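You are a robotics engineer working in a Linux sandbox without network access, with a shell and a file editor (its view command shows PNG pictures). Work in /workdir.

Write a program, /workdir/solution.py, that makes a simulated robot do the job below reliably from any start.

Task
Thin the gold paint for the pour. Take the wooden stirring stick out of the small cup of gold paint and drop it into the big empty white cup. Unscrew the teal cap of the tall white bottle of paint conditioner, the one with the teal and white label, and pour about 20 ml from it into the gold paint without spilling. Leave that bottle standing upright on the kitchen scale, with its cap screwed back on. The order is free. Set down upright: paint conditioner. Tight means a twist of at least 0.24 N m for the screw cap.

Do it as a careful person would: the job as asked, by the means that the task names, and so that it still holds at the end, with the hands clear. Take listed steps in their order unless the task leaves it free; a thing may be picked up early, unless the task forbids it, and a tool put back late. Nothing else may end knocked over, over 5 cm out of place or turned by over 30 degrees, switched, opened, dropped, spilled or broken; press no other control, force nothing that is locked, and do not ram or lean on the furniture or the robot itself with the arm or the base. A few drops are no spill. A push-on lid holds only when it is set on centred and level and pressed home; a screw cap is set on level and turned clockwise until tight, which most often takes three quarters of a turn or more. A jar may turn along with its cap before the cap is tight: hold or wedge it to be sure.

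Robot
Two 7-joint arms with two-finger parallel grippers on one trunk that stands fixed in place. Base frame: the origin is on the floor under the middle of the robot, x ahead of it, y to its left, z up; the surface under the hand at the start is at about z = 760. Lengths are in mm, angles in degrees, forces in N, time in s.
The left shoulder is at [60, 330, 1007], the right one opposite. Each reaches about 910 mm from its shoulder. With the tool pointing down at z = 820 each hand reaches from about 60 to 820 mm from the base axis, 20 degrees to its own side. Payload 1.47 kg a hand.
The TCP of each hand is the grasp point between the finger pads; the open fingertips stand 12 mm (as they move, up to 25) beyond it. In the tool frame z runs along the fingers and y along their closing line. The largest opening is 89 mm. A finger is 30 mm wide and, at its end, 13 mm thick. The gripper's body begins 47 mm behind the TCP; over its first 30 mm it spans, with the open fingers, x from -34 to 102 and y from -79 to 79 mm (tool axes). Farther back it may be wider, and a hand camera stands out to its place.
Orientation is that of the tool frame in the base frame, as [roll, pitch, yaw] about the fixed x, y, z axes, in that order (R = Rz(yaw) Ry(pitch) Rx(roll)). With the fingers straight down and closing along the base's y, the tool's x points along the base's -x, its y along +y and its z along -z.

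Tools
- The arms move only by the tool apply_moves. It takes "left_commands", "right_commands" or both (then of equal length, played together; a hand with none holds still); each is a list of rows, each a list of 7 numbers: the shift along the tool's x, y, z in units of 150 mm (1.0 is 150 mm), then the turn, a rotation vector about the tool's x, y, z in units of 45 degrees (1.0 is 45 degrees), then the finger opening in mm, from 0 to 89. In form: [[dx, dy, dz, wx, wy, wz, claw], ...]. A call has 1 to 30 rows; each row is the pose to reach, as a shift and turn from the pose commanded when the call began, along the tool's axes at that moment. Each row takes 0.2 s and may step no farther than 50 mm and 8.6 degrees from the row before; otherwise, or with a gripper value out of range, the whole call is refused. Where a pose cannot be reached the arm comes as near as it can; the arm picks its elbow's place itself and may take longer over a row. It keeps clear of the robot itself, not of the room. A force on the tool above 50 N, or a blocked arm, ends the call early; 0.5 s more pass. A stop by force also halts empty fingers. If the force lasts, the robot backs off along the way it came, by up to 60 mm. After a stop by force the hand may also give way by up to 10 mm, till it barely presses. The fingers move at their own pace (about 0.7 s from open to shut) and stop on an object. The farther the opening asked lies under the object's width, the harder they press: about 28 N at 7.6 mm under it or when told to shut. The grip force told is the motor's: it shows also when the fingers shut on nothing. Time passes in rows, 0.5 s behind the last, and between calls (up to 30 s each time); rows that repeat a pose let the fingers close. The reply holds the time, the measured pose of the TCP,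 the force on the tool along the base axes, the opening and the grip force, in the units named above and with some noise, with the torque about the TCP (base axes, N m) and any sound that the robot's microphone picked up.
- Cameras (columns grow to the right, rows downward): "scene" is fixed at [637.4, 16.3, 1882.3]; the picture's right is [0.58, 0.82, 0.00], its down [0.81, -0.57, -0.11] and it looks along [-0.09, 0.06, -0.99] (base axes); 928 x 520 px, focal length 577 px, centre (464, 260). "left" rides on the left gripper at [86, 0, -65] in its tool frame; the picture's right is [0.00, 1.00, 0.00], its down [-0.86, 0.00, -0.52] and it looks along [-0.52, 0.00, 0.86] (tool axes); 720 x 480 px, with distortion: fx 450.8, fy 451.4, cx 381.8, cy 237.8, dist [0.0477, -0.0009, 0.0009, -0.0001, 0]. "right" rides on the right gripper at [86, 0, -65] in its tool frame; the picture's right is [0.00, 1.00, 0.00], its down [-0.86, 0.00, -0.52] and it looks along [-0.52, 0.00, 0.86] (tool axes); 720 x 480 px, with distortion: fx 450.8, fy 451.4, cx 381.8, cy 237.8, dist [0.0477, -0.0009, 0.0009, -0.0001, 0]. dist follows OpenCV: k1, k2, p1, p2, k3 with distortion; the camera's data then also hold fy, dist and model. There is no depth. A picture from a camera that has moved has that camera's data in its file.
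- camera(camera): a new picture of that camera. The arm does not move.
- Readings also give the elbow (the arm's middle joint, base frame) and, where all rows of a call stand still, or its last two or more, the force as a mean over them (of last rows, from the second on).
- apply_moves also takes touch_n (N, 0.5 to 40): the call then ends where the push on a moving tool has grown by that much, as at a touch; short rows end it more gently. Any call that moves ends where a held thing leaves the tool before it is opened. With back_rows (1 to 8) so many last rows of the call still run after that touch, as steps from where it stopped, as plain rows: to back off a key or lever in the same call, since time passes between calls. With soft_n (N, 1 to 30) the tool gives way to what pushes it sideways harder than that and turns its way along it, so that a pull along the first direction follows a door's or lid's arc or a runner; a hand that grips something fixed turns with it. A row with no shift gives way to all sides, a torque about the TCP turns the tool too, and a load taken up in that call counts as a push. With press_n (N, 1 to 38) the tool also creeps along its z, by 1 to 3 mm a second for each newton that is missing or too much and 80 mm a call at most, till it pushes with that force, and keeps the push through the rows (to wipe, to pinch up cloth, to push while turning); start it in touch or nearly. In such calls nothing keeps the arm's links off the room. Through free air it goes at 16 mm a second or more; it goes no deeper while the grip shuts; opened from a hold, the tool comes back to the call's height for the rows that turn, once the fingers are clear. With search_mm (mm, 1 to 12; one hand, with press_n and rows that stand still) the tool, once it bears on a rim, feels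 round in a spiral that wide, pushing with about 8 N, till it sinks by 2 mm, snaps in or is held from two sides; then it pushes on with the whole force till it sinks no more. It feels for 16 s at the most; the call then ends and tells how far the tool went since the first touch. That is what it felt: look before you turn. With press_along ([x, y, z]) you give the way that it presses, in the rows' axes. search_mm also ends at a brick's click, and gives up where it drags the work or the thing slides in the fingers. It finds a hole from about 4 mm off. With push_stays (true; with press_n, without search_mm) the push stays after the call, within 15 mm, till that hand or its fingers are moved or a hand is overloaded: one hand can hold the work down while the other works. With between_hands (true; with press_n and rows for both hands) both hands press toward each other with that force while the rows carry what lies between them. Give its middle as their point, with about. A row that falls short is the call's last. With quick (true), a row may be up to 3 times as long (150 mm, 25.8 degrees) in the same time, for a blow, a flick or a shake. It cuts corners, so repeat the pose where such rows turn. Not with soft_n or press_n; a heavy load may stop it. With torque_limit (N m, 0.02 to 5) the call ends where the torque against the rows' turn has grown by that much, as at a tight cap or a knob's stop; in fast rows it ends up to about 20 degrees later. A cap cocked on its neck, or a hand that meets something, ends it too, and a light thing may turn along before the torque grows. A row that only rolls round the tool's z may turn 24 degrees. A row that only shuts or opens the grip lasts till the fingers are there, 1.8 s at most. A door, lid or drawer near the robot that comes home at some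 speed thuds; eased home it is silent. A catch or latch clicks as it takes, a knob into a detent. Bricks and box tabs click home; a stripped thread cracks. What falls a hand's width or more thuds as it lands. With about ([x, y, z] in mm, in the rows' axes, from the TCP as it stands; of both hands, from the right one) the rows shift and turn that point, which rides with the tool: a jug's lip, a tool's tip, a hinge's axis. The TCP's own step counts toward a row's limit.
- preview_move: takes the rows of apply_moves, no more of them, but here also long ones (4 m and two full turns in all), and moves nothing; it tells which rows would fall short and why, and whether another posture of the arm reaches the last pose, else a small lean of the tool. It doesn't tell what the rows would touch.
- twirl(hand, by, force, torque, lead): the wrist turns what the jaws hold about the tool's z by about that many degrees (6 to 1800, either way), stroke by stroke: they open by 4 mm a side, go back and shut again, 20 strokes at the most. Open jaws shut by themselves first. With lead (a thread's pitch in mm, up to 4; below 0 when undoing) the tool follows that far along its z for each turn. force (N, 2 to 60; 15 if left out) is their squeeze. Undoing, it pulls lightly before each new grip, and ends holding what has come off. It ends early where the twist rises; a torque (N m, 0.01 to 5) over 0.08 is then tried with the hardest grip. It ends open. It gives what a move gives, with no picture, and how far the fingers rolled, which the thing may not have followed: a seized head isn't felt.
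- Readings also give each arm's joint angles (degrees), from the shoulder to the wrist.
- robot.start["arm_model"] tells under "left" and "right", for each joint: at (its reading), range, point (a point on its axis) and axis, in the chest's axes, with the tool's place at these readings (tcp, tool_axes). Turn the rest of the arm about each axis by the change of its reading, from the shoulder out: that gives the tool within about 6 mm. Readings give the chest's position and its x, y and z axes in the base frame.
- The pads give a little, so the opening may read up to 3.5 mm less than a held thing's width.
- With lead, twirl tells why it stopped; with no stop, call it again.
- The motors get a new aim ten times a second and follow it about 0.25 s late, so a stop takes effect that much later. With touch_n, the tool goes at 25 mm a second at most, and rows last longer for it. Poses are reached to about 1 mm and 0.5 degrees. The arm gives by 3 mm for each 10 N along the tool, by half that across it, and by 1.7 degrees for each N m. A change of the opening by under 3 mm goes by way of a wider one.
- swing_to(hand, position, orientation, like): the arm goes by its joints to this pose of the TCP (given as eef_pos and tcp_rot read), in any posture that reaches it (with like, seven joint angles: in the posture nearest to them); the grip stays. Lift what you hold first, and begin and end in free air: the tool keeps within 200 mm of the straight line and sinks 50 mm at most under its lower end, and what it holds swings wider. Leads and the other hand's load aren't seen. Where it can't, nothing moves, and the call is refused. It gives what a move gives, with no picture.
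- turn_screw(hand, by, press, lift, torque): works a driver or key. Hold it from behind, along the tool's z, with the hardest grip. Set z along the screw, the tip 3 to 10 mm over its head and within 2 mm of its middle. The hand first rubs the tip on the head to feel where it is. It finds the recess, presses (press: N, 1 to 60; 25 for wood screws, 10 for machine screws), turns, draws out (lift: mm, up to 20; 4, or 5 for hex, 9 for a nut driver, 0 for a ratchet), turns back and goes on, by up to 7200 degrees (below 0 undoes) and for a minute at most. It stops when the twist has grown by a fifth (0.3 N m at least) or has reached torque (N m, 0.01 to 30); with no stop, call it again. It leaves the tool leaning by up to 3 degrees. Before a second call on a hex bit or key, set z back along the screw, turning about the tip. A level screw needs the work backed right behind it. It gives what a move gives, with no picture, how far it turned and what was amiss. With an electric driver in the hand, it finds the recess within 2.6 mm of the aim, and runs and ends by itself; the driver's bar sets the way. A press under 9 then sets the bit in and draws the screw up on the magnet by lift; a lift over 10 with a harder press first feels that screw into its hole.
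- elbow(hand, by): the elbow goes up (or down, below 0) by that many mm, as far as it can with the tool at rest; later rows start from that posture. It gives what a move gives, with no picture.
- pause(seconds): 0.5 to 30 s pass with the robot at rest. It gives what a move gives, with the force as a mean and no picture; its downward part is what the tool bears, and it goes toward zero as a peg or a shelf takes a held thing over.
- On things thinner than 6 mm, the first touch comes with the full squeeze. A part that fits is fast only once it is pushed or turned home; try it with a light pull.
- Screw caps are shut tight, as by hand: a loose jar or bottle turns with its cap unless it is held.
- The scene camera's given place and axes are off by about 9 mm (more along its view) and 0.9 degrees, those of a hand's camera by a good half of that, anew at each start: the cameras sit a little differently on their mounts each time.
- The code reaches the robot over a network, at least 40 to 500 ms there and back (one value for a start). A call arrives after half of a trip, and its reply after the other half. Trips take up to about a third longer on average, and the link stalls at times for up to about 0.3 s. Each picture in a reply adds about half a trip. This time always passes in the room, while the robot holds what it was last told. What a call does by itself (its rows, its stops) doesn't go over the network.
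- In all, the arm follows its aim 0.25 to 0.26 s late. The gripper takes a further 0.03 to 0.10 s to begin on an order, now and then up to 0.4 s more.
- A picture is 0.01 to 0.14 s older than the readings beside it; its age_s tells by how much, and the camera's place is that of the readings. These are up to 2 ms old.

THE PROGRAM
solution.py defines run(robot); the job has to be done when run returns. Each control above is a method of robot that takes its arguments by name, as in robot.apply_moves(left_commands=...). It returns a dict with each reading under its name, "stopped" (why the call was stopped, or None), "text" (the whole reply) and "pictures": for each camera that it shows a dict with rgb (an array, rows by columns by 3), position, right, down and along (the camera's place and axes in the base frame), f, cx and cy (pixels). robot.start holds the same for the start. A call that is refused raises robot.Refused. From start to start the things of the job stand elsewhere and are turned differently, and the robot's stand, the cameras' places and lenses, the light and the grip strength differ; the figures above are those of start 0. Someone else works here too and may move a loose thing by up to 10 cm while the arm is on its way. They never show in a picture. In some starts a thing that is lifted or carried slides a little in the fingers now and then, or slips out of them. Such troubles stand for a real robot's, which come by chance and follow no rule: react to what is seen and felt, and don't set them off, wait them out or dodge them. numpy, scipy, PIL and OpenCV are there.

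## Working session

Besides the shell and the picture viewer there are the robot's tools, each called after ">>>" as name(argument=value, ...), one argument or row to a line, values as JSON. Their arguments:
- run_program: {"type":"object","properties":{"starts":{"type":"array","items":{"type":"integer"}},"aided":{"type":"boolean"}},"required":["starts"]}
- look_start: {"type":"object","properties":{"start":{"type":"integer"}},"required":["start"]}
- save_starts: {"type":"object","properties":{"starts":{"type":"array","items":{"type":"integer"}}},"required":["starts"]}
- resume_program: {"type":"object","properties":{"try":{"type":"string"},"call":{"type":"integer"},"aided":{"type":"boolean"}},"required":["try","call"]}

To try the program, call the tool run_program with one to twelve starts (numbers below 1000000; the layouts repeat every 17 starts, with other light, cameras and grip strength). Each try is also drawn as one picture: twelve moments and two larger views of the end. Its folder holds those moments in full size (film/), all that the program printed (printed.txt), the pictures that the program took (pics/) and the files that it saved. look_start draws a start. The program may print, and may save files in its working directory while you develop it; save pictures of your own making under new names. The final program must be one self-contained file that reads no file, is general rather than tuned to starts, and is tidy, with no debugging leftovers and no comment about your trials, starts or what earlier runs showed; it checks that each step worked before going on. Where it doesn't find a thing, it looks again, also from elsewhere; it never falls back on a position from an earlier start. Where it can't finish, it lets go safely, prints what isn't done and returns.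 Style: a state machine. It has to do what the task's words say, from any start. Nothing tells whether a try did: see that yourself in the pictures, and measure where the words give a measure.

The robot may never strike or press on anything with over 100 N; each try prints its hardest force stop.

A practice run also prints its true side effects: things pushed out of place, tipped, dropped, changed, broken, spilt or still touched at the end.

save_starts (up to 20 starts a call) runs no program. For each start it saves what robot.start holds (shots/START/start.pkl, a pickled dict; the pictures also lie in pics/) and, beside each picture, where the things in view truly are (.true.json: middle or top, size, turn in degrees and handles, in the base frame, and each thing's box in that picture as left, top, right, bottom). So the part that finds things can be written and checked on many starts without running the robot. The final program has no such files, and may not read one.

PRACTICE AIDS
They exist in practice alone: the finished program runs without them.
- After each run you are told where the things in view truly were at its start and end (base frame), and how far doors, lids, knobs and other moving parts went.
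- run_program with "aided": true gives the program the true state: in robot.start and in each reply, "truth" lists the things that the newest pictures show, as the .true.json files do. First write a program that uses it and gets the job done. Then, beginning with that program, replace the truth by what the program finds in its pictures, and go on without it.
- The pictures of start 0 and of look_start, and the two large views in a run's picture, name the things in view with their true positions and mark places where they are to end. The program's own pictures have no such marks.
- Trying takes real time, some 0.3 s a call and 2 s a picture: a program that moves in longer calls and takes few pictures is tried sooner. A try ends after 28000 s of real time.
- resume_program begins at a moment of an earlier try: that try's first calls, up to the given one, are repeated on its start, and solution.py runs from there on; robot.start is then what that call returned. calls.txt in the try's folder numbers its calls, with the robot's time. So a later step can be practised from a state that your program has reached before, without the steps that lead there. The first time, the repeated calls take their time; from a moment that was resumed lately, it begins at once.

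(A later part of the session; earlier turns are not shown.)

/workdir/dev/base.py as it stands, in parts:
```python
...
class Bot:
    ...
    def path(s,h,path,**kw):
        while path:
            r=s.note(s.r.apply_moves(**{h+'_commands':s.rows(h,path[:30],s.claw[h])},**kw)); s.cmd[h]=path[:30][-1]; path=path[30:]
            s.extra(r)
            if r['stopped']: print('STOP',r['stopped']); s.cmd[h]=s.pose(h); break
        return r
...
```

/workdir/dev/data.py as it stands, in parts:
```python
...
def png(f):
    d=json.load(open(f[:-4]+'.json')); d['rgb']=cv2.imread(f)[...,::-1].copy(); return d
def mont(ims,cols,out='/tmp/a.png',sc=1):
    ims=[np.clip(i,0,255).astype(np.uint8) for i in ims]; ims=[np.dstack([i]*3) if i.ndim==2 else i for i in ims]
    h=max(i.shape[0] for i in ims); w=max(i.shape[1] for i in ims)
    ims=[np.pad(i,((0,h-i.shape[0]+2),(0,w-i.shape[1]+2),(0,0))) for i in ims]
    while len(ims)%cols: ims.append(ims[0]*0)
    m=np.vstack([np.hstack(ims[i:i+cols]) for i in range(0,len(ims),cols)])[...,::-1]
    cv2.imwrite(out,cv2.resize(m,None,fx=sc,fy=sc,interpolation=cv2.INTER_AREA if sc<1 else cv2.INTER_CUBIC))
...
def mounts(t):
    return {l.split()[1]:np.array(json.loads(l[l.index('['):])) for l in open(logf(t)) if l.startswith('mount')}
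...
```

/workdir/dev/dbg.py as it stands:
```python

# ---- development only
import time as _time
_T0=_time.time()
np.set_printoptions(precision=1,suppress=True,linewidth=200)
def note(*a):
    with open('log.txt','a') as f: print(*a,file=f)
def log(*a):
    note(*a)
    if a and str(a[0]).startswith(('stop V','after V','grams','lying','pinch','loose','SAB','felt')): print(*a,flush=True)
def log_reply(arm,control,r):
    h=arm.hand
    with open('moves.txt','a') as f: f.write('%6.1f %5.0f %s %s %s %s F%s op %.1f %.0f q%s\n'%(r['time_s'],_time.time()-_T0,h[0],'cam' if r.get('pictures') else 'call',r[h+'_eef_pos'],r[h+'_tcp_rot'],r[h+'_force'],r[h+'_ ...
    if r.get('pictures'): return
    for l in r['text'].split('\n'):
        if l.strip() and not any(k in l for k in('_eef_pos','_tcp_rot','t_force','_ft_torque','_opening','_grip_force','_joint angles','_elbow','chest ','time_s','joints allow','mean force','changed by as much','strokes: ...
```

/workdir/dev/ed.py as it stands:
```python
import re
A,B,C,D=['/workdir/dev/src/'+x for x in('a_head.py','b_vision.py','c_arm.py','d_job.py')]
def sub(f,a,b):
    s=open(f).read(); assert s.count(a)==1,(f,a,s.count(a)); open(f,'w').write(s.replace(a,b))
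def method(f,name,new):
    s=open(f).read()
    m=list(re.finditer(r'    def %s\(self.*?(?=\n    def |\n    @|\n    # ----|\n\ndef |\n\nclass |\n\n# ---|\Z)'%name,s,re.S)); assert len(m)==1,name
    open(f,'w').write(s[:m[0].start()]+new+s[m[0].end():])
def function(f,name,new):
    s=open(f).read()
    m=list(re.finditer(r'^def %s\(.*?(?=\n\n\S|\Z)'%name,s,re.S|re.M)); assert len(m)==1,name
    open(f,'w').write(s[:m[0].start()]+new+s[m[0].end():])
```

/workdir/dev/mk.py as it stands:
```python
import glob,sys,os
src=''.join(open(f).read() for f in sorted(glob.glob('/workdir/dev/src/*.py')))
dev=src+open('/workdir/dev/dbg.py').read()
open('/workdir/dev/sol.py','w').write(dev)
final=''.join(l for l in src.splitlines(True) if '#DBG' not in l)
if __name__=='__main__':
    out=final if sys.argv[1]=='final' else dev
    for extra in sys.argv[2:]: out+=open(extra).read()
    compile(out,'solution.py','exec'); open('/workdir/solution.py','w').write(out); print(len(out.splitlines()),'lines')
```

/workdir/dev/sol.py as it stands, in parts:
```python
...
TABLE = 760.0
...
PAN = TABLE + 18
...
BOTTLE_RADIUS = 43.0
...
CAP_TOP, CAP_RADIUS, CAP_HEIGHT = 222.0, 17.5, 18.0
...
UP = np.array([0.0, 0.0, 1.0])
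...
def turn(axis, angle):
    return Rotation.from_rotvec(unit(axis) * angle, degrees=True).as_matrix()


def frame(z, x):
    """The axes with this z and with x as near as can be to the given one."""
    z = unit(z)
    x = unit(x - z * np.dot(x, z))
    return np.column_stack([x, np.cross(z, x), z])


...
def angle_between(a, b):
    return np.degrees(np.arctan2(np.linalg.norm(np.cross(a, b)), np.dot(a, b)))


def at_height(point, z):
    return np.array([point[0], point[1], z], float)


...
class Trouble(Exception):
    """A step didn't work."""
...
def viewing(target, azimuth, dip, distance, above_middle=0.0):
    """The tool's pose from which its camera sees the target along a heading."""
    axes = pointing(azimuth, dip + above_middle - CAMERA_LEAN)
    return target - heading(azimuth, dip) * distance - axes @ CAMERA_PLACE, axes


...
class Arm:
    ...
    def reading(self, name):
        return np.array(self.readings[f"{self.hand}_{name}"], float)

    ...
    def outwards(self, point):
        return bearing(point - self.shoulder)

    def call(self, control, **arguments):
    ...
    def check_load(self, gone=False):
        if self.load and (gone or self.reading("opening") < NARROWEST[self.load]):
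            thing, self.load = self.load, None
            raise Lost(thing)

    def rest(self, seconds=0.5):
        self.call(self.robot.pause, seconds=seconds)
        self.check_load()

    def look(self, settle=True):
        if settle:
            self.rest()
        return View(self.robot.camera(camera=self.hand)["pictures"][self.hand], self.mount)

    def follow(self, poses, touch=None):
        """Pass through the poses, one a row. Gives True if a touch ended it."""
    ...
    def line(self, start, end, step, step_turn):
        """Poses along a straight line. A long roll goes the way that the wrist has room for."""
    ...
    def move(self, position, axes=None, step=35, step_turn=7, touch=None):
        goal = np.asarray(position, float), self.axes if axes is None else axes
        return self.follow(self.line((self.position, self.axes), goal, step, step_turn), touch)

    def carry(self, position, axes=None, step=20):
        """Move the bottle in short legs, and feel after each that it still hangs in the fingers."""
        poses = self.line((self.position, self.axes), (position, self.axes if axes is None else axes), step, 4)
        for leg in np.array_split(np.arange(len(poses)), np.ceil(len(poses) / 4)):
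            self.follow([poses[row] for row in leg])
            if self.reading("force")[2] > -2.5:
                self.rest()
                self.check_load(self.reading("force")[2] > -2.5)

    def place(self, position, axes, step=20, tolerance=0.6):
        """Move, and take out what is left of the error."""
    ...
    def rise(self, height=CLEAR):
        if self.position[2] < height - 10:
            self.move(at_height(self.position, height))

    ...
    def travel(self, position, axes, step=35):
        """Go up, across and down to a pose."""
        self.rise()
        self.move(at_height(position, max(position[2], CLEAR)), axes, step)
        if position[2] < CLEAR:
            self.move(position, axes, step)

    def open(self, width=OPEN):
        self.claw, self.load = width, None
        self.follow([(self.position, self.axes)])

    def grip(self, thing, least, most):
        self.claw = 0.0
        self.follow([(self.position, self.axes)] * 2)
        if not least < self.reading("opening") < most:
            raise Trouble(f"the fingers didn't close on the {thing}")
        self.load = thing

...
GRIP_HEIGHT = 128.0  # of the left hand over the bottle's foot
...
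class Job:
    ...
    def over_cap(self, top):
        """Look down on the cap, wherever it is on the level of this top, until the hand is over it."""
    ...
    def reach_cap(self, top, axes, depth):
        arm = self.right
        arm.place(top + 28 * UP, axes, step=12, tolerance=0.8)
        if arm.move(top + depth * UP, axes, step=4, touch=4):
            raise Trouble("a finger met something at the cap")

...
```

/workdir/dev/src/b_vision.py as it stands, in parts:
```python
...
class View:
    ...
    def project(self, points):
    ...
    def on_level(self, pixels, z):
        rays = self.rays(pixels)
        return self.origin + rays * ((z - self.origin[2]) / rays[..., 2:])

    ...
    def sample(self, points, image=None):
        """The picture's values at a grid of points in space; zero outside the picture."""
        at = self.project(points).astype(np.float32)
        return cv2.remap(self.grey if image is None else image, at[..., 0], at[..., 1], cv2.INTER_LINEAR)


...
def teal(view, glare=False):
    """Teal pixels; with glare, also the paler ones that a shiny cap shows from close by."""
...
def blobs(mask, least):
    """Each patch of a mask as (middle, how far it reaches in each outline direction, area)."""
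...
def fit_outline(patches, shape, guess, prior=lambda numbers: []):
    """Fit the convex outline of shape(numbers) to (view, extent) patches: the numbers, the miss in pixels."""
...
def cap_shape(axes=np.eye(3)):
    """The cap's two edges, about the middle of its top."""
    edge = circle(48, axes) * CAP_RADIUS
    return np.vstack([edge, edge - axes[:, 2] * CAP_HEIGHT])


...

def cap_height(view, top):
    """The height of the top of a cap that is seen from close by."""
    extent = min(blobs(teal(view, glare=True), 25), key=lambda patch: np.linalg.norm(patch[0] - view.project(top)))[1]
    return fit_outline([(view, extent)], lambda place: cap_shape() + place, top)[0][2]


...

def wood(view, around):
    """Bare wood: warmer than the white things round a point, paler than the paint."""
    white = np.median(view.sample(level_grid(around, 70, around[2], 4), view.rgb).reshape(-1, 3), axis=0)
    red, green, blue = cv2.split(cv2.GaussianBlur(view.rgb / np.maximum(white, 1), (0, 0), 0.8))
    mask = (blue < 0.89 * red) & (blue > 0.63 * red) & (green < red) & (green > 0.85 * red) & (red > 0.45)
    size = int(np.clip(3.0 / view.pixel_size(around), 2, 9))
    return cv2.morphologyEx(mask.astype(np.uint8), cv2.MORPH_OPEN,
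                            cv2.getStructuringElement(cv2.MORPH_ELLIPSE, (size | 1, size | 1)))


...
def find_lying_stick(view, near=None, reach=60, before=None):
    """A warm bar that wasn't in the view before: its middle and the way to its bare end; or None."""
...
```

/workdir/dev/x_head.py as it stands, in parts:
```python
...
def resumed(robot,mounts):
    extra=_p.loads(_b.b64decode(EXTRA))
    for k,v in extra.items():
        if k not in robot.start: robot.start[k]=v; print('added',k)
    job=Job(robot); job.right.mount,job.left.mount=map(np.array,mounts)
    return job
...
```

View /workdir/runs/015_start105/film.png

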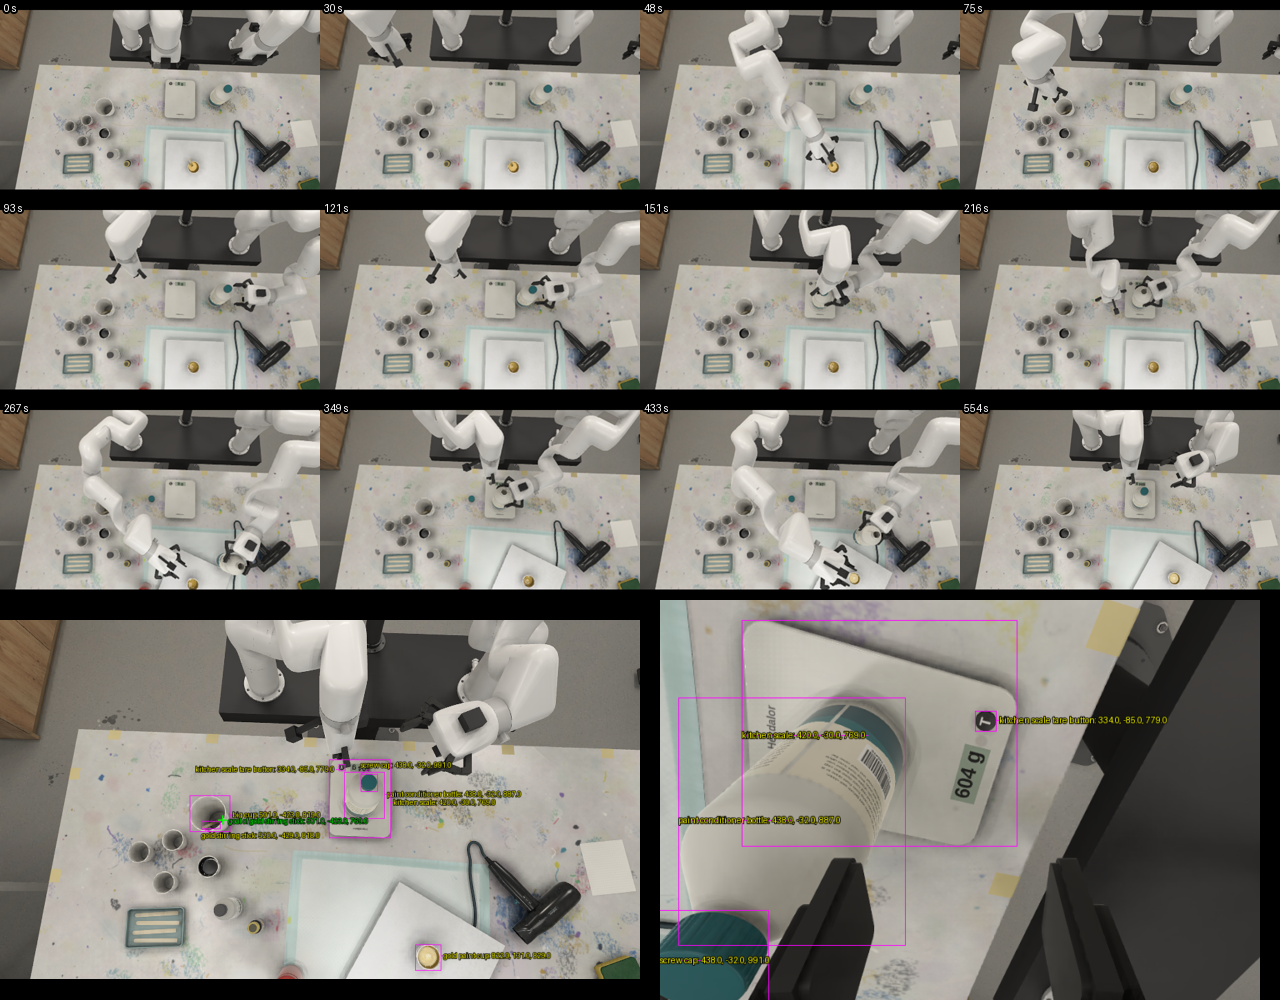

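```bash
cd /workdir/runs; show(){ echo "## $1"; awk -v a=$2 -v b=$3 '$1>=a && $1<=b && $3=="l"' 015_start$1/moves.txt | sed 's/ q\[.*//; s/ call//; s/\] \[[^]]*\]/]/' | awk '{$2=""; $3=""; print}'; }; show 105 98 108; show 105 229 298; show 104 104 110; t=$(grep "== recover_bottle" 015_start109/log.txt | awk '{print $3}'); show 109 $(python3 -c "print($t-10, $t+1)")
```

```text
## 105
100.7   [411.2, 170.9, 887.7] F[0.0, 0.5, 0.8] op 88.8 0
102.0   [410.9, 171.3, 887.9] F[1.2, -0.8, 1.0] op 85.1 28
103.3   [411.3, 172.3, 916.2] F[0.0, -0.5, -6.2] op 85.1 28
104.4   [411.3, 171.0, 937.5] F[0.4, -0.2, -6.4] op 85.1 28
106.4   [420.4, 97.5, 940.0] F[-1.0, 1.6, 3.4] op 79.1 28
107.5   [420.2, 97.3, 937.6] F[0.6, -0.4, -0.3] op 88.9 0
## 105
231.0   [439.3, -35.6, 907.0] F[-0.6, 1.3, 0.1] op 85.4 28
245.9   [438.6, -36.7, 960.7] F[-0.1, -0.2, -6.7] op 85.4 28
247.3   [499.3, 17.2, 961.2] F[0.2, -0.1, -5.9] op 85.4 28
248.8   [555.7, 65.4, 961.2] F[0.4, 0.9, -5.8] op 85.4 28
250.3   [615.0, 116.5, 960.5] F[-0.5, 0.5, -6.4] op 84.9 27
251.8   [660.1, 154.4, 959.2] F[-1.2, -0.2, -5.1] op 84.9 27
253.2   [707.0, 195.3, 958.4] F[-0.2, -0.1, -6.2] op 84.9 26
264.6   [706.7, 194.9, 961.5] F[0.8, 0.3, -6.1] op 84.9 27
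266.6   [751.2, 193.6, 964.0] F[0.4, 0.1, -6.6] op 84.9 27
277.9   [751.7, 193.4, 962.8] F[0.0, 0.0, -3.0] op 84.9 27
278.8   [764.7, 185.1, 961.7] F[-0.3, 0.5, 0.0] op 84.9 27
279.9   [764.3, 184.5, 958.9] F[0.1, -0.4, -3.4] op 84.9 26
291.1   [764.9, 183.5, 960.6] F[-0.8, -0.1, -6.3] op 84.9 27
292.3   [770.8, 160.9, 961.6] F[0.3, -0.5, -4.6] op 84.9 27
294.2   [840.7, 129.4, 962.5] F[0.5, 0.3, 2.7] op 84.3 27
295.4   [840.8, 129.2, 962.5] F[-1.9, -0.3, 2.8] op 84.3 26
## 104
105.5   [428.0, 348.1, 888.2] F[0.7, -1.1, -0.8] op 88.7 0
107.2   [428.3, 348.6, 888.3] F[0.2, 0.9, 0.3] op 83.7 28
109.2   [429.8, 348.5, 938.7] F[1.5, 0.3, 2.9] op 78.8 28
## 109
388.2   [536.8, -30.4, 940.8] F[1.7, -0.7, 0.5] op 82.9 27
389.5   [536.8, -30.4, 940.8] F[0.9, -0.4, 3.4] op 82.9 28
```

```bash
cd /workdir/runs; show(){ echo "## $1"; awk -v a=$2 -v b=$3 -v h=$4 '$1>=a && $1<=b && $3==h' 015_start$1/moves.txt | sed 's/ call//' | awk '{$2=""; $3=""; print}' | cut -c1-${5:-200}; }; show 104 130 153 l; grep -A3 ">>" 015_start104/log.txt | head; for k in 107 108; do grep -E "==|>>" 015_start$k/log.txt | sed -n '5,24p' | cut -c1-150 | tr '\n' ';'; echo; done; t=$(grep -m1 "fingers rolled" 015_start108/log.txt | awk '{print $2}'); show 108 $(python3 -c "print($t-75, $t+30)") r 90
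```

```text
## 104
130.7   [431.5, 350.2, 961.2] [52.8, 89.8, -10.0] F[0.4, 0.9, -7.0] op 83.5 28 q[-8, 9, -38, 144, 77, 103, 26]
131.7   [437.0, 312.4, 961.4] [-70.0, 89.6, -132.8] F[-0.2, 0.0, -7.4] op 83.5 28 q[-4, 4, -35, 149, 81, 98, 27]
132.7   [437.1, 312.5, 961.7] [-67.2, 89.7, -130.0] F[-0.5, 0.2, 1.0] op 88.6 0 q[-4, 4, -35, 149, 81, 98, 27]
134.3   [437.0, 312.5, 961.5] [-71.7, 89.7, -134.5] F[-0.6, -1.3, 0.7] op 88.6 0 q[-4, 4, -35, 149, 81, 98, 27]
135.9   [437.7, 313.0, 966.0] [22.8, 89.6, -40.0] F[-0.6, 0.4, 9.9] op 38.2 27 q[-4, 4, -35, 148, 81, 98, 27]
137.3   [452.9, 241.8, 969.9] [135.3, 87.1, 72.8] F[0.7, 5.8, 22.6] op 37.1 23 q[3, -4, -27, 154, 91, 85, 28]
138.5   [448.0, 236.7, 959.9] [169.2, 89.8, 106.8] F[0.4, 0.9, 1.4] op 88.7 0 q[3, -2, -27, 155, 93, 88, 26]
140.2   [447.9, 236.6, 959.8] [169.8, 89.8, 107.3] F[0.5, -0.5, 1.4] op 88.7 0 q[3, -2, -27, 155, 93, 88, 26]
142.8   [420.4, 302.8, 959.3] [-31.9, 89.9, -94.3] F[-1.3, 0.1, 0.6] op 88.7 0 q[-5, 1, -34, 153, 80, 96, 26]
144.3   [421.1, 303.9, 947.4] [42.8, 89.8, -19.6] F[1.3, -0.3, -0.6] op 88.7 0 q[-5, 4, -34, 152, 80, 97, 24]
145.1   [421.2, 304.0, 947.4] [37.9, 89.9, -24.5] F[1.0, 0.6, 0.5] op 88.7 0 q[-5, 4, -34, 152, 80, 97, 24]
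146.7   [421.2, 303.9, 947.4] [39.8, 89.9, -22.6] F[1.3, 1.3, 0.8] op 88.7 0 q[-5, 4, -34, 152, 80, 97, 24]
147.6   [420.7, 303.6, 947.7] [-19.6, 89.8, -82.3] F[2.1, 1.7, 3.0] op 88.7 0 q[-5, 5, -34, 152, 80, 97, 24]
148.7   [420.9, 303.7, 947.1] [12.5, 89.5, -50.3] F[1.8, 1.1, 1.1] op 88.7 1 q[-5, 5, -34, 152, 80, 98, 23]
149.5   [420.0, 303.1, 947.6] [-34.7, 89.8, -97.4] F[1.4, 0.7, 0.7] op 88.7 0 q[-5, 4, -34, 152, 80, 97, 24]
151.1   [420.1, 303.3, 947.5] [-36.3, 89.8, -99.0] F[1.1, 0.5, 1.2] op 88.7 0 q[-5, 4, -34, 152, 80, 97, 24]
151.9   [420.9, 303.5, 947.3] [-32.8, 89.8, -95.5] F[1.8, 0.6, 1.1] op 88.7 0 q[-5, 5, -34, 152, 80, 97, 24]
152.9   [421.6, 303.9, 946.9] [-50.9, 89.8, -113.6] F[1.4, 0.6, -0.4] op 88.7 0 q[-5, 5, -34, 152, 80, 97, 24]
== set_on_scale 118.8;== unscrew 135.2;   >> 192.4 fingers rolled: -510.0;   >> 192.4 stopped: it has come off its thread and is still held;== put_cap_down 192.4;   >> 199.6 stopped in row 2 (right hand): the held thing left the tool; the commanded pose is now the measured one;== recover_cap 199.6;== unscrew 209.8;   >> 234.2 fingers rolled: -31.0;   >> 234.2 stopped: the twist at the wrist rose to the torque asked for;== unscrew 234.2;   >> 277.0 fingers rolled: -158.0;   >> 277.0 stopped: the twist at the wrist rose to the torque asked for;== unscrew 277.0;   >> 320.8 fingers rolled: -208.0;   >> 320.8 stopped: the twist at the wrist rose to the torque asked for;== unscrew 320.8;   >> 345.7 fingers rolled: -31.0;   >> 345.7 stopped: the twist at the wrist rose to the torque asked for;== unscrew 345.7;
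== set_on_scale 98.5;== unscrew 114.7;   >> 189.8 fingers rolled: -542.0;   >> 189.8 stopped: the twist at the wrist rose to the torque asked for;== unscrew 189.8;   >> 213.7 fingers rolled: -31.0;   >> 213.7 stopped: the twist at the wrist rose to the torque asked for;== unscrew 213.7;   >> 239.8 fingers rolled: -31.0;   >> 239.8 stopped: the twist at the wrist rose to the torque asked for;== unscrew 239.8;   >> 263.9 fingers rolled: -31.0;   >> 263.9 stopped: the twist at the wrist rose to the torque asked for;== unscrew 263.9;   >> 288.1 fingers rolled: -32.0;   >> 288.1 stopped: the twist at the wrist rose to the torque asked for;
## 108
115.7   [405.6, -107.1, 1031.7] [180.0, 0.4, -74.7] F[-0.6, -0.7, 0.3] op 52.0 0 q[-51, -4
116.7   [404.5, -107.4, 1079.1] [180.0, 0.4, -74.8] F[0.0, -0.9, -0.3] op 52.0 0 q[-51, -3
120.4   [489.3, -30.3, 1082.4] [179.8, -0.1, 35.1] F[0.1, 0.4, 0.9] op 52.0 0 q[-89, -20, 
121.2   [488.5, -29.4, 1057.6] [180.0, 0.3, 35.0] F[-1.0, 0.6, 0.3] op 52.0 0 q[-87, -20, 
122.2   [488.4, -29.5, 1057.8] [180.0, 0.3, 35.0] F[-0.2, -0.3, -0.1] op 52.0 0 q[-87, -20
126.5   [492.9, -33.6, 1028.3] [-179.8, -0.2, 35.0] F[0.7, -0.3, 0.2] op 52.0 0 q[-88, -20
127.6   [492.9, -33.8, 1028.3] [-179.8, -0.2, 35.0] F[-1.6, 0.2, 0.2] op 52.0 0 q[-88, -20
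128.3   [490.3, -34.3, 1027.3] [179.9, -0.1, 34.6] F[-0.7, 1.0, -1.0] op 52.0 0 q[-87, -19
129.4   [490.3, -34.2, 1027.7] [179.9, -0.1, 34.6] F[-0.4, -0.1, 0.1] op 52.0 0 q[-87, -19
131.4   [490.3, -34.8, 1004.8] [-179.9, 0.2, 35.0] F[-0.3, 0.9, 0.5] op 52.0 0 q[-87, -20,
189.8   [490.4, -33.5, 1011.6] [-179.6, 1.0, 13.6] F[0.3, -0.8, 0.0] op 52.0 0 q[-81, -41,
190.6   [490.5, -33.5, 1011.6] [-179.6, 1.0, 13.6] F[-0.6, -0.3, 0.2] op 52.0 0 q[-81, -41
191.9   [489.4, -34.3, 1060.8] [-180.0, -0.3, 34.7] F[0.1, 0.3, -0.1] op 52.3 0 q[-81, -35
192.9   [489.3, -34.1, 1060.4] [-180.0, -0.3, 34.6] F[0.0, -0.7, 0.2] op 51.7 0 q[-81, -35
194.3   [489.7, -34.8, 1028.5] [180.0, -0.2, 34.2] F[0.2, 0.1, 0.6] op 52.3 0 q[-79, -36, 
195.4   [489.2, -35.0, 1028.5] [180.0, -0.2, 34.1] F[-0.7, -0.7, 0.1] op 52.1 0 q[-79, -36
196.1   [487.1, -35.2, 1028.3] [-179.8, 0.3, 34.7] F[-0.3, -0.2, 0.4] op 52.1 0 q[-79, -36
197.2   [487.3, -35.5, 1028.3] [-179.8, 0.3, 34.6] F[-0.9, 0.6, 0.0] op 52.4 0 q[-79, -36,
199.2   [487.9, -36.5, 1002.8] [179.6, 0.1, 34.7] F[-0.8, 1.3, 0.6] op 52.4 0 q[-78, -37, 
213.7   [487.5, -32.7, 1004.1] [179.9, 0.0, 13.5] F[-0.1, -1.1, 0.1] op 52.4 0 q[-79, -40,
214.5   [487.5, -32.7, 1004.2] [179.9, 0.0, 13.5] F[0.1, 0.2, 0.2] op 52.4 0 q[-79, -40, 9
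215.7   [491.0, -36.7, 1060.2] [179.9, -0.2, 34.5] F[-0.6, 0.2, -0.2] op 52.4 0 q[-81, -33
216.7   [491.2, -37.0, 1060.1] [179.9, -0.2, 34.3] F[0.0, -1.0, 0.1] op 52.4 0 q[-81, -33,
218.1   [486.7, -33.7, 1027.8] [-179.8, 0.3, 34.3] F[-0.3, 0.6, -0.1] op 52.4 0 q[-79, -34
219.2   [486.7, -33.6, 1028.0] [-179.8, 0.2, 34.3] F[-0.3, 0.0, 0.0] op 52.4 0 q[-79, -34,
```

```bash
cd /workdir/dev; grep -n "twirl" /workdir/runs/015_start108/calls.txt | head -2; grep mount /workdir/runs/015_start108/log.txt; python3 - <<'E'
import sys; sys.path.insert(0,'/workdir/dev')
from data import *
M=mounts('015_start108')
open('/workdir/dev/x_a.py','w').write('''
def run(robot):
    job=resumed(robot,(%r,%r))
    arm,L=job.right,job.left; arm.claw=52.0; L.claw=0.0
    print(' | '.join(l for l in robot.start['text'].split('\\n') if not l.startswith(('left','right','chest'))))
    top=at_height(L.position,PAN+CAP_TOP)
    for k in range(3):
        top,axes,view=job.over_cap(top); print('cap',top,cap_height(view,top))
        job.reach_cap(top,axes,7)
        arm.grip('cap',30,40); print('gripped',arm.position,arm.reading('force'),arm.reading('ft_torque').round(2).tolist())
        if k==1:
            for j in range(3):
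                r=arm.call(robot.apply_moves,right_commands=[[0,0,0,0,0,-i*10/45,0] for i in range(1,5)],torque_limit=0.3)
                print('   turn',r['stopped'],arm.position,arm.reading('tcp_rot'),arm.reading('force'),arm.reading('ft_torque').round(2).tolist())
        for j in range(4):
            t=arm.move(arm.position+4*UP,step=2,touch=10); print('   pull',t,arm.position,arm.reading('force'),arm.reading('ft_torque').round(2).tolist(),arm.reading('opening'))
        arm.open(52); arm.rest(1)
    top,axes,view=job.over_cap(top); print('cap',top,cap_height(view,top))
    job.reach_cap(top,axes,7); arm.grip('cap',30,40); arm.move(arm.position+30*UP,step=5,touch=15); arm.rise()
    # left views
    for rnd in range(4):
        for dz in (0,8,18,32):
            L.open(); L.move(at_height(L.position,PAN+GRIP_HEIGHT+dz),step=5); L.grip('b',70,89); L.load=None; L.look(settle=False)
        L.open(); L.move(at_height(L.position,PAN+GRIP_HEIGHT),step=5); 
        base=L.axes
        for j in range(3):
            L.move(L.position,turn(UP,-15)@base,step_turn=4); L.grip('b',70,89); L.load=None; L.move(L.position+6*UP,step=3); L.move(L.position,turn(UP,15)@base,step_turn=4); L.move(L.position-6*UP,step=3); L.open()
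        L.move(L.position,base)
'''%(M['right'].tolist(),M['left'].tolist()))
E
python3 mk.py dev x_head.py x_a.py
```

```text
108:108 189.8 s twirl
119:119 213.7 s twirl
mount right [1.201, 4.818, -0.61, 0.093, 0.136, 0.003]
mount left [2.071, -1.304, 0.845, 0.065, -0.589, -0.036]
1563 lines
```

>>> resume_program(
  try="015_start108",
  call=108,
)

```text
start 108: the program crashed; ended at 213 s after 40 calls; force stops 0; side effects: conditioner/cap on the floor; conditioner is still touched; picture: runs/016_start108/film.png
truly, at the start (base frame, mm): gold stirring stick middle [810.0, 23.0, 852.0], turned -145.0 degrees; big cup middle [566.0, -343.0, 819.0], turned 62.0 degrees; paint conditioner bottle middle [339.0, 163.0, 869.0], turned 123.0 degrees; gold paint cup middle [824.0, 32.0, 829.0], turned -90.0 degrees; kitchen scale pan top [488.0, -30.0, 778.0], turned -90.0 degrees; screw cap middle [339.0, 163.0, 973.0], turned 123.0 degrees; kitchen scale tare button middle [384.0, -85.0, 779.0], slid to -0.0 (shut 0.0, open 2.0); kitchen scale middle [470.0, -30.0, 769.0], turned -90.0 degrees
truly, at the end (base frame, mm): gold stirring stick middle [549.0, -330.0, 819.0], turned 145.0 degrees; big cup middle [566.0, -343.0, 819.0], turned 62.0 degrees; paint conditioner bottle middle [489.0, -32.0, 887.0], turned 160.0 degrees; gold paint cup middle [824.0, 32.0, 829.0], turned -90.0 degrees; kitchen scale pan top [488.0, -30.0, 778.0], turned -90.0 degrees; kitchen scale middle [470.0, -30.0, 769.0], turned -90.0 degrees; kitchen scale tare button middle [384.0, -85.0, 779.0], slid to -0.0 (shut 0.0, open 2.0); riser block middle [727.0, -74.0, 772.0], turned -91.0 degrees; riser block middle [727.0, 173.0, 772.0], turned -94.0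 degrees; canvas middle [850.0, 50.0, 791.0], turned -90.0 degrees; gold paint flip lid middle [823.0, -290.0, 858.0], turned to -0.0 degrees (shut 0.0, open 150.0); flip-top cap middle [823.0, -290.0, 848.0], turned -168.0 degrees; metallic gold paint bottle middle [823.0, -290.0, 806.0], turned -168.0 degrees; screw cap middle [783.0, -364.0, 893.0], turned -162.0 degrees; silicone oil bottle middle [783.0, -364.0, 829.0], turned -162.0 degrees; absorbent pad middle [906.0, 51.0, 761.0]
truly, parts that move: kitchen scale tare button slides from 0 (shut) to 2 (open) mm: -0 at the start, -0 to -0 on the way, -0 at the end; gold paint flip lid turns from 0 (shut) to 150 (open) degrees: -0 at the start, -0 to -0 on the way, -0 at the end; hair dryer switch slides from 0 (shut) to 20 (open) mm: -0 at the start, -0 to -0 on the way, -0 at the end
time_s: 163.3 | fingers rolled: -510.0 | strokes: 4 | stopped: it has come off its thread and is still held
cap [ 488.1  -35.6 1000. ] 1004.7643160623242
gripped [ 487.8  -35.2 1006.7] [-2.  -0.5  2.1] [0.0, 0.1, 0.04]
   pull False [ 488.1  -35.  1011.9] [-1.4 -1.   1.2] [-0.05, 0.02, 0.01] 35.5
   pull False [ 487.7  -35.3 1015.2] [ 0.4  0.4 -0.3] [0.03, 0.02, 0.01] 35.5
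   pull False [ 488.4  -35.  1019.3] [ 0.3 -0.1 -0.6] [-0.06, 0.03, 0.03] 35.5
   pull False [ 488.8  -36.  1023. ] [ 0.2  0.3 -0.9] [0.01, 0.0, -0.01] 35.5
cap [ 487.2  -38.9 1000. ] 1009.3681453023972
gripped [ 486.5  -38.  1006.7] [-2.9  1.1 -0.6] [-0.01, 0.02, 0.01]
   turn None [ 487.7  -38.9 1007.8] [-179.8    0.2   74.6] [ 1.2 -0.2 -0.1] [-0.02, 0.02, 0.01]
   turn None [ 488.5  -38.1 1008.3] [179.7   0.1 114.6] [2.3 2.1 1.5] [0.04, -0.04, 0.0]
   turn None [ 490.   -37.3 1008.6] [179.8   0.1 154.7] [4.  2.3 0.6] [0.01, -0.09, -0.05]
   pull False [ 488.7  -37.5 1010.3] [ 2.8  3.  -3.4] [0.04, -0.05, -0.03] 35.3
   pull False [ 488.1  -37.8 1014. ] [ 2.   3.6 -2. ] [0.02, -0.07, 0.0] 35.3
   pull False [ 487.9  -37.4 1017.3] [ 2.1  3.9 -3.4] [0.05, -0.01, 0.0] 35.3
   pull False [ 489.1  -39.8 1023. ] [-0.1 -0.3  0. ] [-0.04, 0.02, 0.04] 35.3
Traceback (most recent call last):
  File "solution.py", line 1543, in run
    top,axes,view=job.over_cap(top); print('cap',top,cap_height(view,top))
                  ~~~~~~~~~~~~^^^^^
  File "solution.py", line 1218, in over_cap
    raise Lost("cap", "isn't where it was")
<run_path>.Lost: the cap isn't where it was
```

```bash
cd /workdir/dev; awk '$2>174 && $2<179' /workdir/runs/012_start32/calls.txt; cat > x_b.py <<'E'
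def run(robot):
    job=resumed(robot,([3.441, 5.064, 13.226, 0.337, 0.177, -0.268],[3.026, -1.574, -0.636, 0.051, 0.407, 0.002]))
    L=job.left; job.right.claw=52.0; job.right.rise()
    for rnd in range(4):
        for dz in (0,8,18,32):
            L.open(); L.move(at_height(L.position,PAN+GRIP_HEIGHT+dz),step=5); L.grip('b',70,89); L.load=None; L.look(settle=False); print(dz,L.position,L.reading('opening'))
        L.open(); L.move(at_height(L.position,PAN+GRIP_HEIGHT),step=5); 
        base=L.axes; p=L.position
        if rnd==3: break
        for j in range(3):
            L.move(p,turn(UP,-15)@base,step_turn=4); L.grip('b',70,89); L.load=None; L.move(p+6*UP,step=3); L.move(p+6*UP,turn(UP,15)@base,step_turn=4); L.move(p,step=3); L.open()
        L.move(p,base)
E
python3 mk.py dev x_head.py x_b.py
```

```text
110 174.9 s pause
111 175.0 s camera
112 176.5 s pause
113 176.6 s camera
114 178.7 s apply_moves
1547 lines
```

>>> resume_program(
  try="012_start32",
  call=112,
)

```text
start 32: the program crashed; ended at 316 s after 107 calls; force stops 0; side effects: none; picture: runs/017_start32/film.png
truly, at the start (base frame, mm): gold stirring stick middle [860.0, 72.0, 852.0], turned -145.0 degrees; big cup middle [502.0, -198.0, 819.0], turned 81.0 degrees; paint conditioner bottle middle [403.0, 189.0, 869.0], turned 26.0 degrees; gold paint cup middle [874.0, 82.0, 829.0], turned -90.0 degrees; kitchen scale pan top [538.0, 20.0, 778.0], turned -90.0 degrees; screw cap middle [403.0, 189.0, 973.0], turned 26.0 degrees; kitchen scale tare button middle [434.0, -35.0, 779.0], slid to -0.0 (shut 0.0, open 2.0); kitchen scale middle [520.0, 20.0, 769.0], turned -90.0 degrees
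truly, at the end (base frame, mm): gold stirring stick middle [501.0, -201.0, 821.0], turned 72.0 degrees; big cup middle [502.0, -198.0, 819.0], turned 81.0 degrees; paint conditioner bottle middle [564.0, -42.0, 887.0], turned -65.0 degrees; gold paint cup middle [874.0, 82.0, 829.0], turned -90.0 degrees; kitchen scale pan top [538.0, 20.0, 778.0], turned -90.0 degrees; kitchen scale middle [520.0, 20.0, 769.0], turned -90.0 degrees; kitchen scale tare button middle [434.0, -35.0, 779.0], slid to -0.0 (shut 0.0, open 2.0); screw cap middle [643.0, -140.0, 769.0], turned -139.0 degrees; riser block middle [777.0, 223.0, 772.0], turned -94.0 degrees; canvas middle [900.0, 100.0, 791.0], turned -90.0 degrees; gold paint flip lid middle [873.0, -240.0, 858.0], turned to -0.0 degrees (shut 0.0, open 150.0); flip-top cap middle [873.0, -240.0, 848.0], turned -168.0 degrees; metallic gold paint bottle middle [873.0, -240.0, 806.0], turned -168.0 degrees; screw cap middle [833.0, -314.0, 893.0], turned -162.0 degrees; absorbent pad middle [956.0, 101.0, 761.0]
truly, parts that move: kitchen scale tare button slides from 0 (shut) to 2 (open) mm: -0 at the start, -0 to -0 on the way, -0 at the end; gold paint flip lid turns from 0 (shut) to 150 (open) degrees: -0 at the start, -0 to -0 on the way, -0 at the end
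0 [538.6  19.1 906.1] 84.9
8 [538.4  19.4 914.2] 84.9
18 [538.5  19.5 923.4] 84.7
32 [538.6  19.2 937.6] 84.8
0 [538.9  19.7 906. ] 85.0
8 [538.7  19.7 914.4] 84.9
18 [538.8  19.9 923.4] 84.6
32 [538.6  19.7 938.5] 85.1
0 [539.1  19.9 906.1] 82.6
8 [539.   19.4 912.8] 83.0
18 [538.8  19.6 924. ] 82.1
32 [539.1  19.7 938.7] 82.4
Traceback (most recent call last):
  File "solution.py", line 1546, in run
    L.move(p,turn(UP,-15)@base,step_turn=4); L.grip('b',70,89); L.load=None; L.move(p+6*UP,step=3); L.move(p+6*UP,turn(UP,15)@base,step_turn=4); L.move(p,step=3); L.open()
                                             ~~~~~~^^^^^^^^^^^
  File "solution.py", line 787, in grip
    raise Trouble(f"the fingers didn't close on the {thing}")
<run_path>.Trouble: the fingers didn't close on the b
```

```bash
cd /workdir/dev; python3 - <<'E'
from data import *
fs=sorted(glob.glob('/workdir/runs/017_start32/pics/*left.png'))[-16:]
mont([png(f)['rgb'] for f in fs],4,'/tmp/b.png',0.5); print(len(fs))
E
```

```text
12
```

View /tmp/b.png

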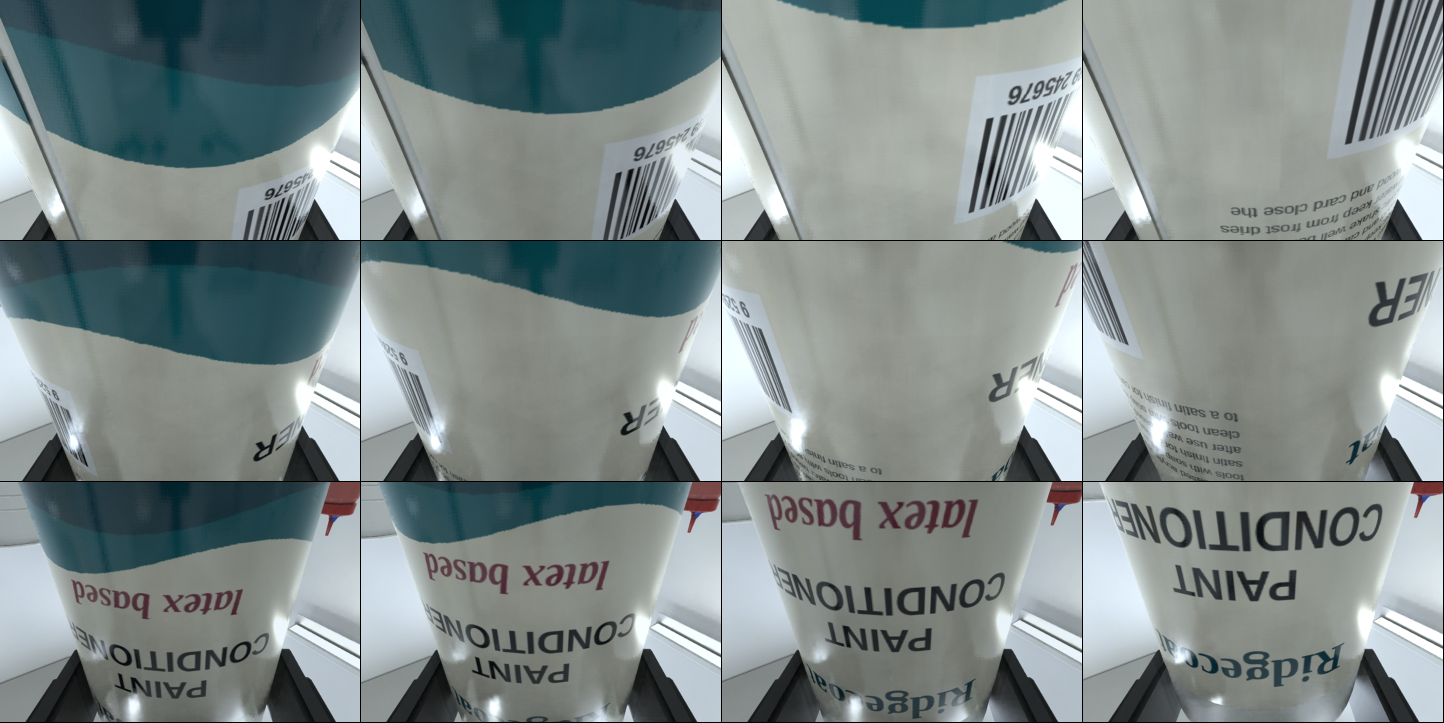

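```bash
cd /workdir/runs; grep -H "left the tool" 015_start10{4,5,9}/log.txt 011_start0/printed.txt | cut -c1-140; for k in 100 105 106 109 110; do echo "--- $k"; grep -E "^dose|^after|^grams" 015_start$k/log.txt | awk '/^dose/{printf "%s|%s|V%s|r%s  ", $3,$7,$9,$11; next} {print ""; printf "%s  ", substr($0,1,60)}'; echo; done
```

```text
011_start0/printed.txt:   >> 237.9 stopped in row 11 (left hand): the held thing left the tool; the commanded pose is now the measured one
--- 100

grams [624, 624]  214.5|83.90|V-0.0|r0.0  215.8|83.90|V2.7|r2.1  217.1|83.90|V4.2|r1.6  218.2|83.90|V4.2|r1.2  219.4|83.90|V4.2|r0.8  220.3|84.00|V4.2|r0.3  221.5|84.00|V6.6|r0.4  222.7|84.00|V8.6|r1.0  223.9|84.00|V10.6|r1.5  225.1|84.00|V10.2|r1.3  226.3|84.00|V10.2|r0.7  227.2|84.00|V10.6|r0.3  228.4|84.00|V12.7|r0.4  229.6|84.00|V14.3|r1.0  230.8|84.00|V15.2|r1.2  232.0|84.00|V15.6|r1.0  233.2|84.00|V15.6|r0.6  234.1|84.50|V17.3|r0.5  235.3|84.50|V20.7|r1.1  
after V 19.5  
grams [602, 602]  
grams [606, 606]  
--- 105

grams [624, 624]  
grams [624, 624]  397.0|83.30|V2.5|r0.0  398.5|83.20|V3.2|r0.5  400.0|83.20|V4.8|r0.8  401.5|83.20|V6.8|r1.0  403.1|83.20|V8.8|r1.2  404.6|83.20|V10.4|r1.2  406.1|83.20|V11.3|r1.0  407.6|83.20|V12.5|r0.8  408.8|83.40|V12.5|r0.5  410.3|83.40|V14.2|r0.6  411.9|83.40|V15.9|r0.8  413.1|83.50|V16.7|r1.0  414.6|83.40|V16.7|r0.6  416.1|83.40|V17.1|r0.3  417.4|84.10|V18.0|r0.3  418.9|84.10|V21.5|r1.1  
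after V 22.4  
grams [600, 600]  
grams [604, 604]  
--- 106

grams [624, 624]  305.6|83.60|V0.2|r0.0  308.1|83.50|V2.9|r1.1  310.5|83.50|V4.4|r0.9  312.8|83.50|V6.0|r0.7  315.1|83.50|V6.8|r0.5  317.2|83.50|V7.2|r0.3  319.7|83.50|V8.4|r0.4  322.1|83.80|V10.0|r0.6  324.4|83.80|V11.2|r0.6  326.5|84.30|V12.8|r0.7  329.0|84.30|V14.9|r0.8  331.1|84.30|V15.8|r0.6  333.5|84.30|V20.5|r1.3  
after V 18.8  
grams [603, 603]  
grams [608, 608]  
--- 109

grams [624, 624]  264.7|83.90|V0.8|r0.0  266.7|83.90|V3.8|r1.5  268.5|83.90|V6.1|r1.4  270.4|83.90|V6.1|r0.6  272.2|84.50|V8.5|r0.6  274.1|84.50|V13.0|r1.9  276.2|84.50|V15.9|r1.8  
after V 15.9  
grams [605, 605]  
grams [609, 609]  
grams [609, 609]  471.9|83.50|V21.1|r0.0  
after V 21.5  
grams [606, 606]  
--- 110

grams [624, 624]  241.6|83.10|V1.7|r0.0  242.9|83.10|V-0.2|r0.0  244.3|83.10|V0.9|r0.0  245.8|83.10|V2.9|r0.3  247.0|83.60|V2.1|r0.7  248.3|83.50|V3.6|r0.6  249.7|83.50|V6.4|r1.0  251.1|83.50|V6.0|r1.1  252.4|83.50|V6.0|r0.5  253.5|83.80|V6.4|r0.0  254.8|83.80|V7.6|r0.4  256.2|83.80|V7.6|r0.5  257.3|84.40|V8.4|r0.5  258.7|84.40|V12.5|r1.2  
after V 12.8  
grams [610, 610]  328.2|84.10|V14.5|r0.0  329.6|84.10|V15.8|r0.9  331.0|84.10|V16.7|r0.8  332.4|84.10|V19.2|r1.1  
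after V 18.4  
grams [604, 604]  
grams [608, 608]  
```

```bash
cd /workdir/runs; t=$(grep "== pick_up_stick" 015_start102/log.txt | sed -n 2p | awk '{print $3}'); awk -v t=$t '$1>t-9 && $1<t+1' 015_start102/moves.txt | cut -c1-100; awk -v t=$t '$2>t-9 && $2<t+1' 015_start102/calls.txt; grep mount 015_start102/log.txt; t=$(grep "== drop_stick" 015_start106/log.txt | awk '{print $3}');  awk -v t=$t '$1>t-5 && $1<t+1' 015_start106/moves.txt | cut -c1-100
```

```text
 115.9   185 r call [458.7, -294.7, 791.9] [180.0, 0.1, 28.3] F[-0.8, 0.3, 0.1] op 34.6 0 q[-8, 6, 1
 117.3   187 r call [458.4, -294.8, 784.8] [180.0, 0.1, 28.4] F[0.0, 0.9, 1.2] op 34.6 0 q[-8, 7, 13
 118.2   188 r call [457.4, -293.9, 785.7] [180.0, 0.1, 27.8] F[-0.2, -0.4, 0.1] op 34.6 0 q[-8, 7, 
 120.0   190 r call [457.8, -294.1, 786.2] [180.0, 0.0, 27.8] F[0.1, 0.4, 2.8] op 0.0 22 q[-8, 7, 13
82 115.9 s apply_moves
83 117.3 s apply_moves
84 118.2 s apply_moves
85 120.0 s apply_moves
mount right [0.816, 2.948, -3.502, -0.41, 0.399, -0.061]
mount left [3.456, -1.774, 3.265, 0.188, -0.385, -0.381]
  64.0    85 r call [762.6, -9.6, 931.8] [-180.0, -47.5, 35.6] F[0.3, -0.6, 0.3] op 9.9 28 q[-4, 45,
  66.7    95 r call [755.0, -16.9, 1018.1] [-180.0, -47.5, 35.5] F[0.1, -0.3, 0.3] op 9.9 28 q[-9, 3
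```

```bash
cd /workdir/dev; python3 - <<'E'
import sys; sys.path.insert(0,'/workdir/dev')
from ed import *
sub(B,'''def cap_height(view, top):
    """The height of the top of a cap that is seen from close by."""
    extent = min(blobs(teal(view, glare=True), 25), key=lambda patch: np.linalg.norm(patch[0] - view.project(top)))[1]
    return fit_outline([(view, extent)], lambda place: cap_shape() + place, top)[0][2]
''','''def fit_cap(view, near):
    """The middle of the top of a cap that is seen from close by, with its height taken from its size."""
    patches = list(blobs(teal(view, glare=True), 300))
    if not patches:
        return None
    middle, extent, _ = min(patches, key=lambda patch: np.linalg.norm(patch[0] - view.project(near)))
    return fit_outline([(view, extent)], lambda place: cap_shape() + place, view.on_level(middle, near[2]))[0]
''')
sub(B,'''def wood(view, around):''','''def band_edge(view, position, axes):
    """How far below the hand the teal band on the held bottle ends; None if that is out of sight."""
    depths = np.arange(84, 40, -0.25)
    ways = np.array([axes @ turn([1, 0, 0], side) @ -UP for side in range(-16, 17)])
    red = view.sample(position + ways * BOTTLE_RADIUS + depths[:, None, None] * axes[:, 0], view.rgb)[..., 0]
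    edge = np.median(np.argmax(red > 0.55 * np.percentile(red, 90), axis=0))
    return float(depths[int(edge)]) if edge > 3 else None


def wood(view, around):''')
sub(C,'''    def carry(self, position, axes=None, step=20):
        """Move the bottle in short legs, and feel after each that it still hangs in the fingers."""
        poses = self.line((self.position, self.axes), (position, self.axes if axes is None else axes), step, 4)
        for leg in np.array_split(np.arange(len(poses)), np.ceil(len(poses) / 4)):
            self.follow([poses[row] for row in leg])
            if self.reading("force")[2] > -2.5:
                self.rest()
                self.check_load(self.reading("force")[2] > -2.5)

''','')
method(C,'follow','''    def follow(self, poses, **options):
        """Pass through the poses, one a row. Gives True if a touch that was asked for ended it."""
        origin, axes = self.position, self.axes
        for first in range(0, len(poses), 30):
            part = poses[first:first + 30]
            rows = [[*(axes.T @ (point - origin) / 150).tolist(),
                     *(Rotation.from_matrix(axes.T @ spin).as_rotvec(degrees=True) / 45).tolist(), self.claw]
                    for point, spin in part]
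            reply = self.call(self.robot.apply_moves, **{f"{self.hand}_commands": rows}, **options)
            self.check_load("left the tool" in str(reply["stopped"]))
            if reply["stopped"]:
                if "touch_n" in options:
                    return True
                raise Trouble(f"the {self.hand} arm was stopped ({reply['stopped']})")
            origin, axes = part[-1]
        if np.linalg.norm(self.position - origin) > 15 or angle_between(self.axes[:, 2], axes[:, 2]) > 6:
            raise Trouble(f"the {self.hand} arm fell short of a pose")
        return False
''')
sub(C,'''goal, step, step_turn), touch)''','''goal, step, step_turn), **({"touch_n": touch} if touch else {}))''')
sub(C,'''    def grip(self, thing, least, most):
        self.claw = 0.0
        self.follow([(self.position, self.axes)] * 2)
''','''    def grip(self, thing, least, most, **options):
        self.claw = 0.0
        self.follow([(self.position, self.axes)] * (8 if options else 2), **options)
''')
E
cat > x_c.py <<'E'
def run(robot):
    job=resumed(robot,([0.816, 2.948, -3.502, -0.41, 0.399, -0.061],[3.456, -1.774, 3.265, 0.188, -0.385, -0.381]))
    arm=job.right; arm.claw=35.0; middle=at_height(arm.position,PAN)
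    for k,(w,opt) in enumerate([(30,dict(press_n=5)),(30,{}),(30,dict(press_n=10)),(22,dict(press_n=3)),(30,dict(press_n=5))]):
        arm.open(w); arm.travel(*viewing(middle,arm.outwards(middle),90,380,5))
        middle,along=find_lying_stick(arm.look(),middle); grasp,axes=middle+25*along,frame(-UP,along)
        arm.travel(at_height(grasp,TABLE+60),axes); arm.look()
        arm.move(at_height(grasp,TABLE+15),axes,step=4,touch=2)
        try: arm.grip('stick',1,14,**opt)
        except Trouble as t: print(t)
        print(k,grasp,arm.position,arm.reading('force'),arm.reading('opening')); arm.load=None
        arm.move(arm.position+25*UP,step=8); print('   lifted',arm.reading('opening')); arm.look(); arm.move(arm.position-23*UP,step=8)
E
python3 mk.py dev x_head.py x_c.py
```

```text
1549 lines
```

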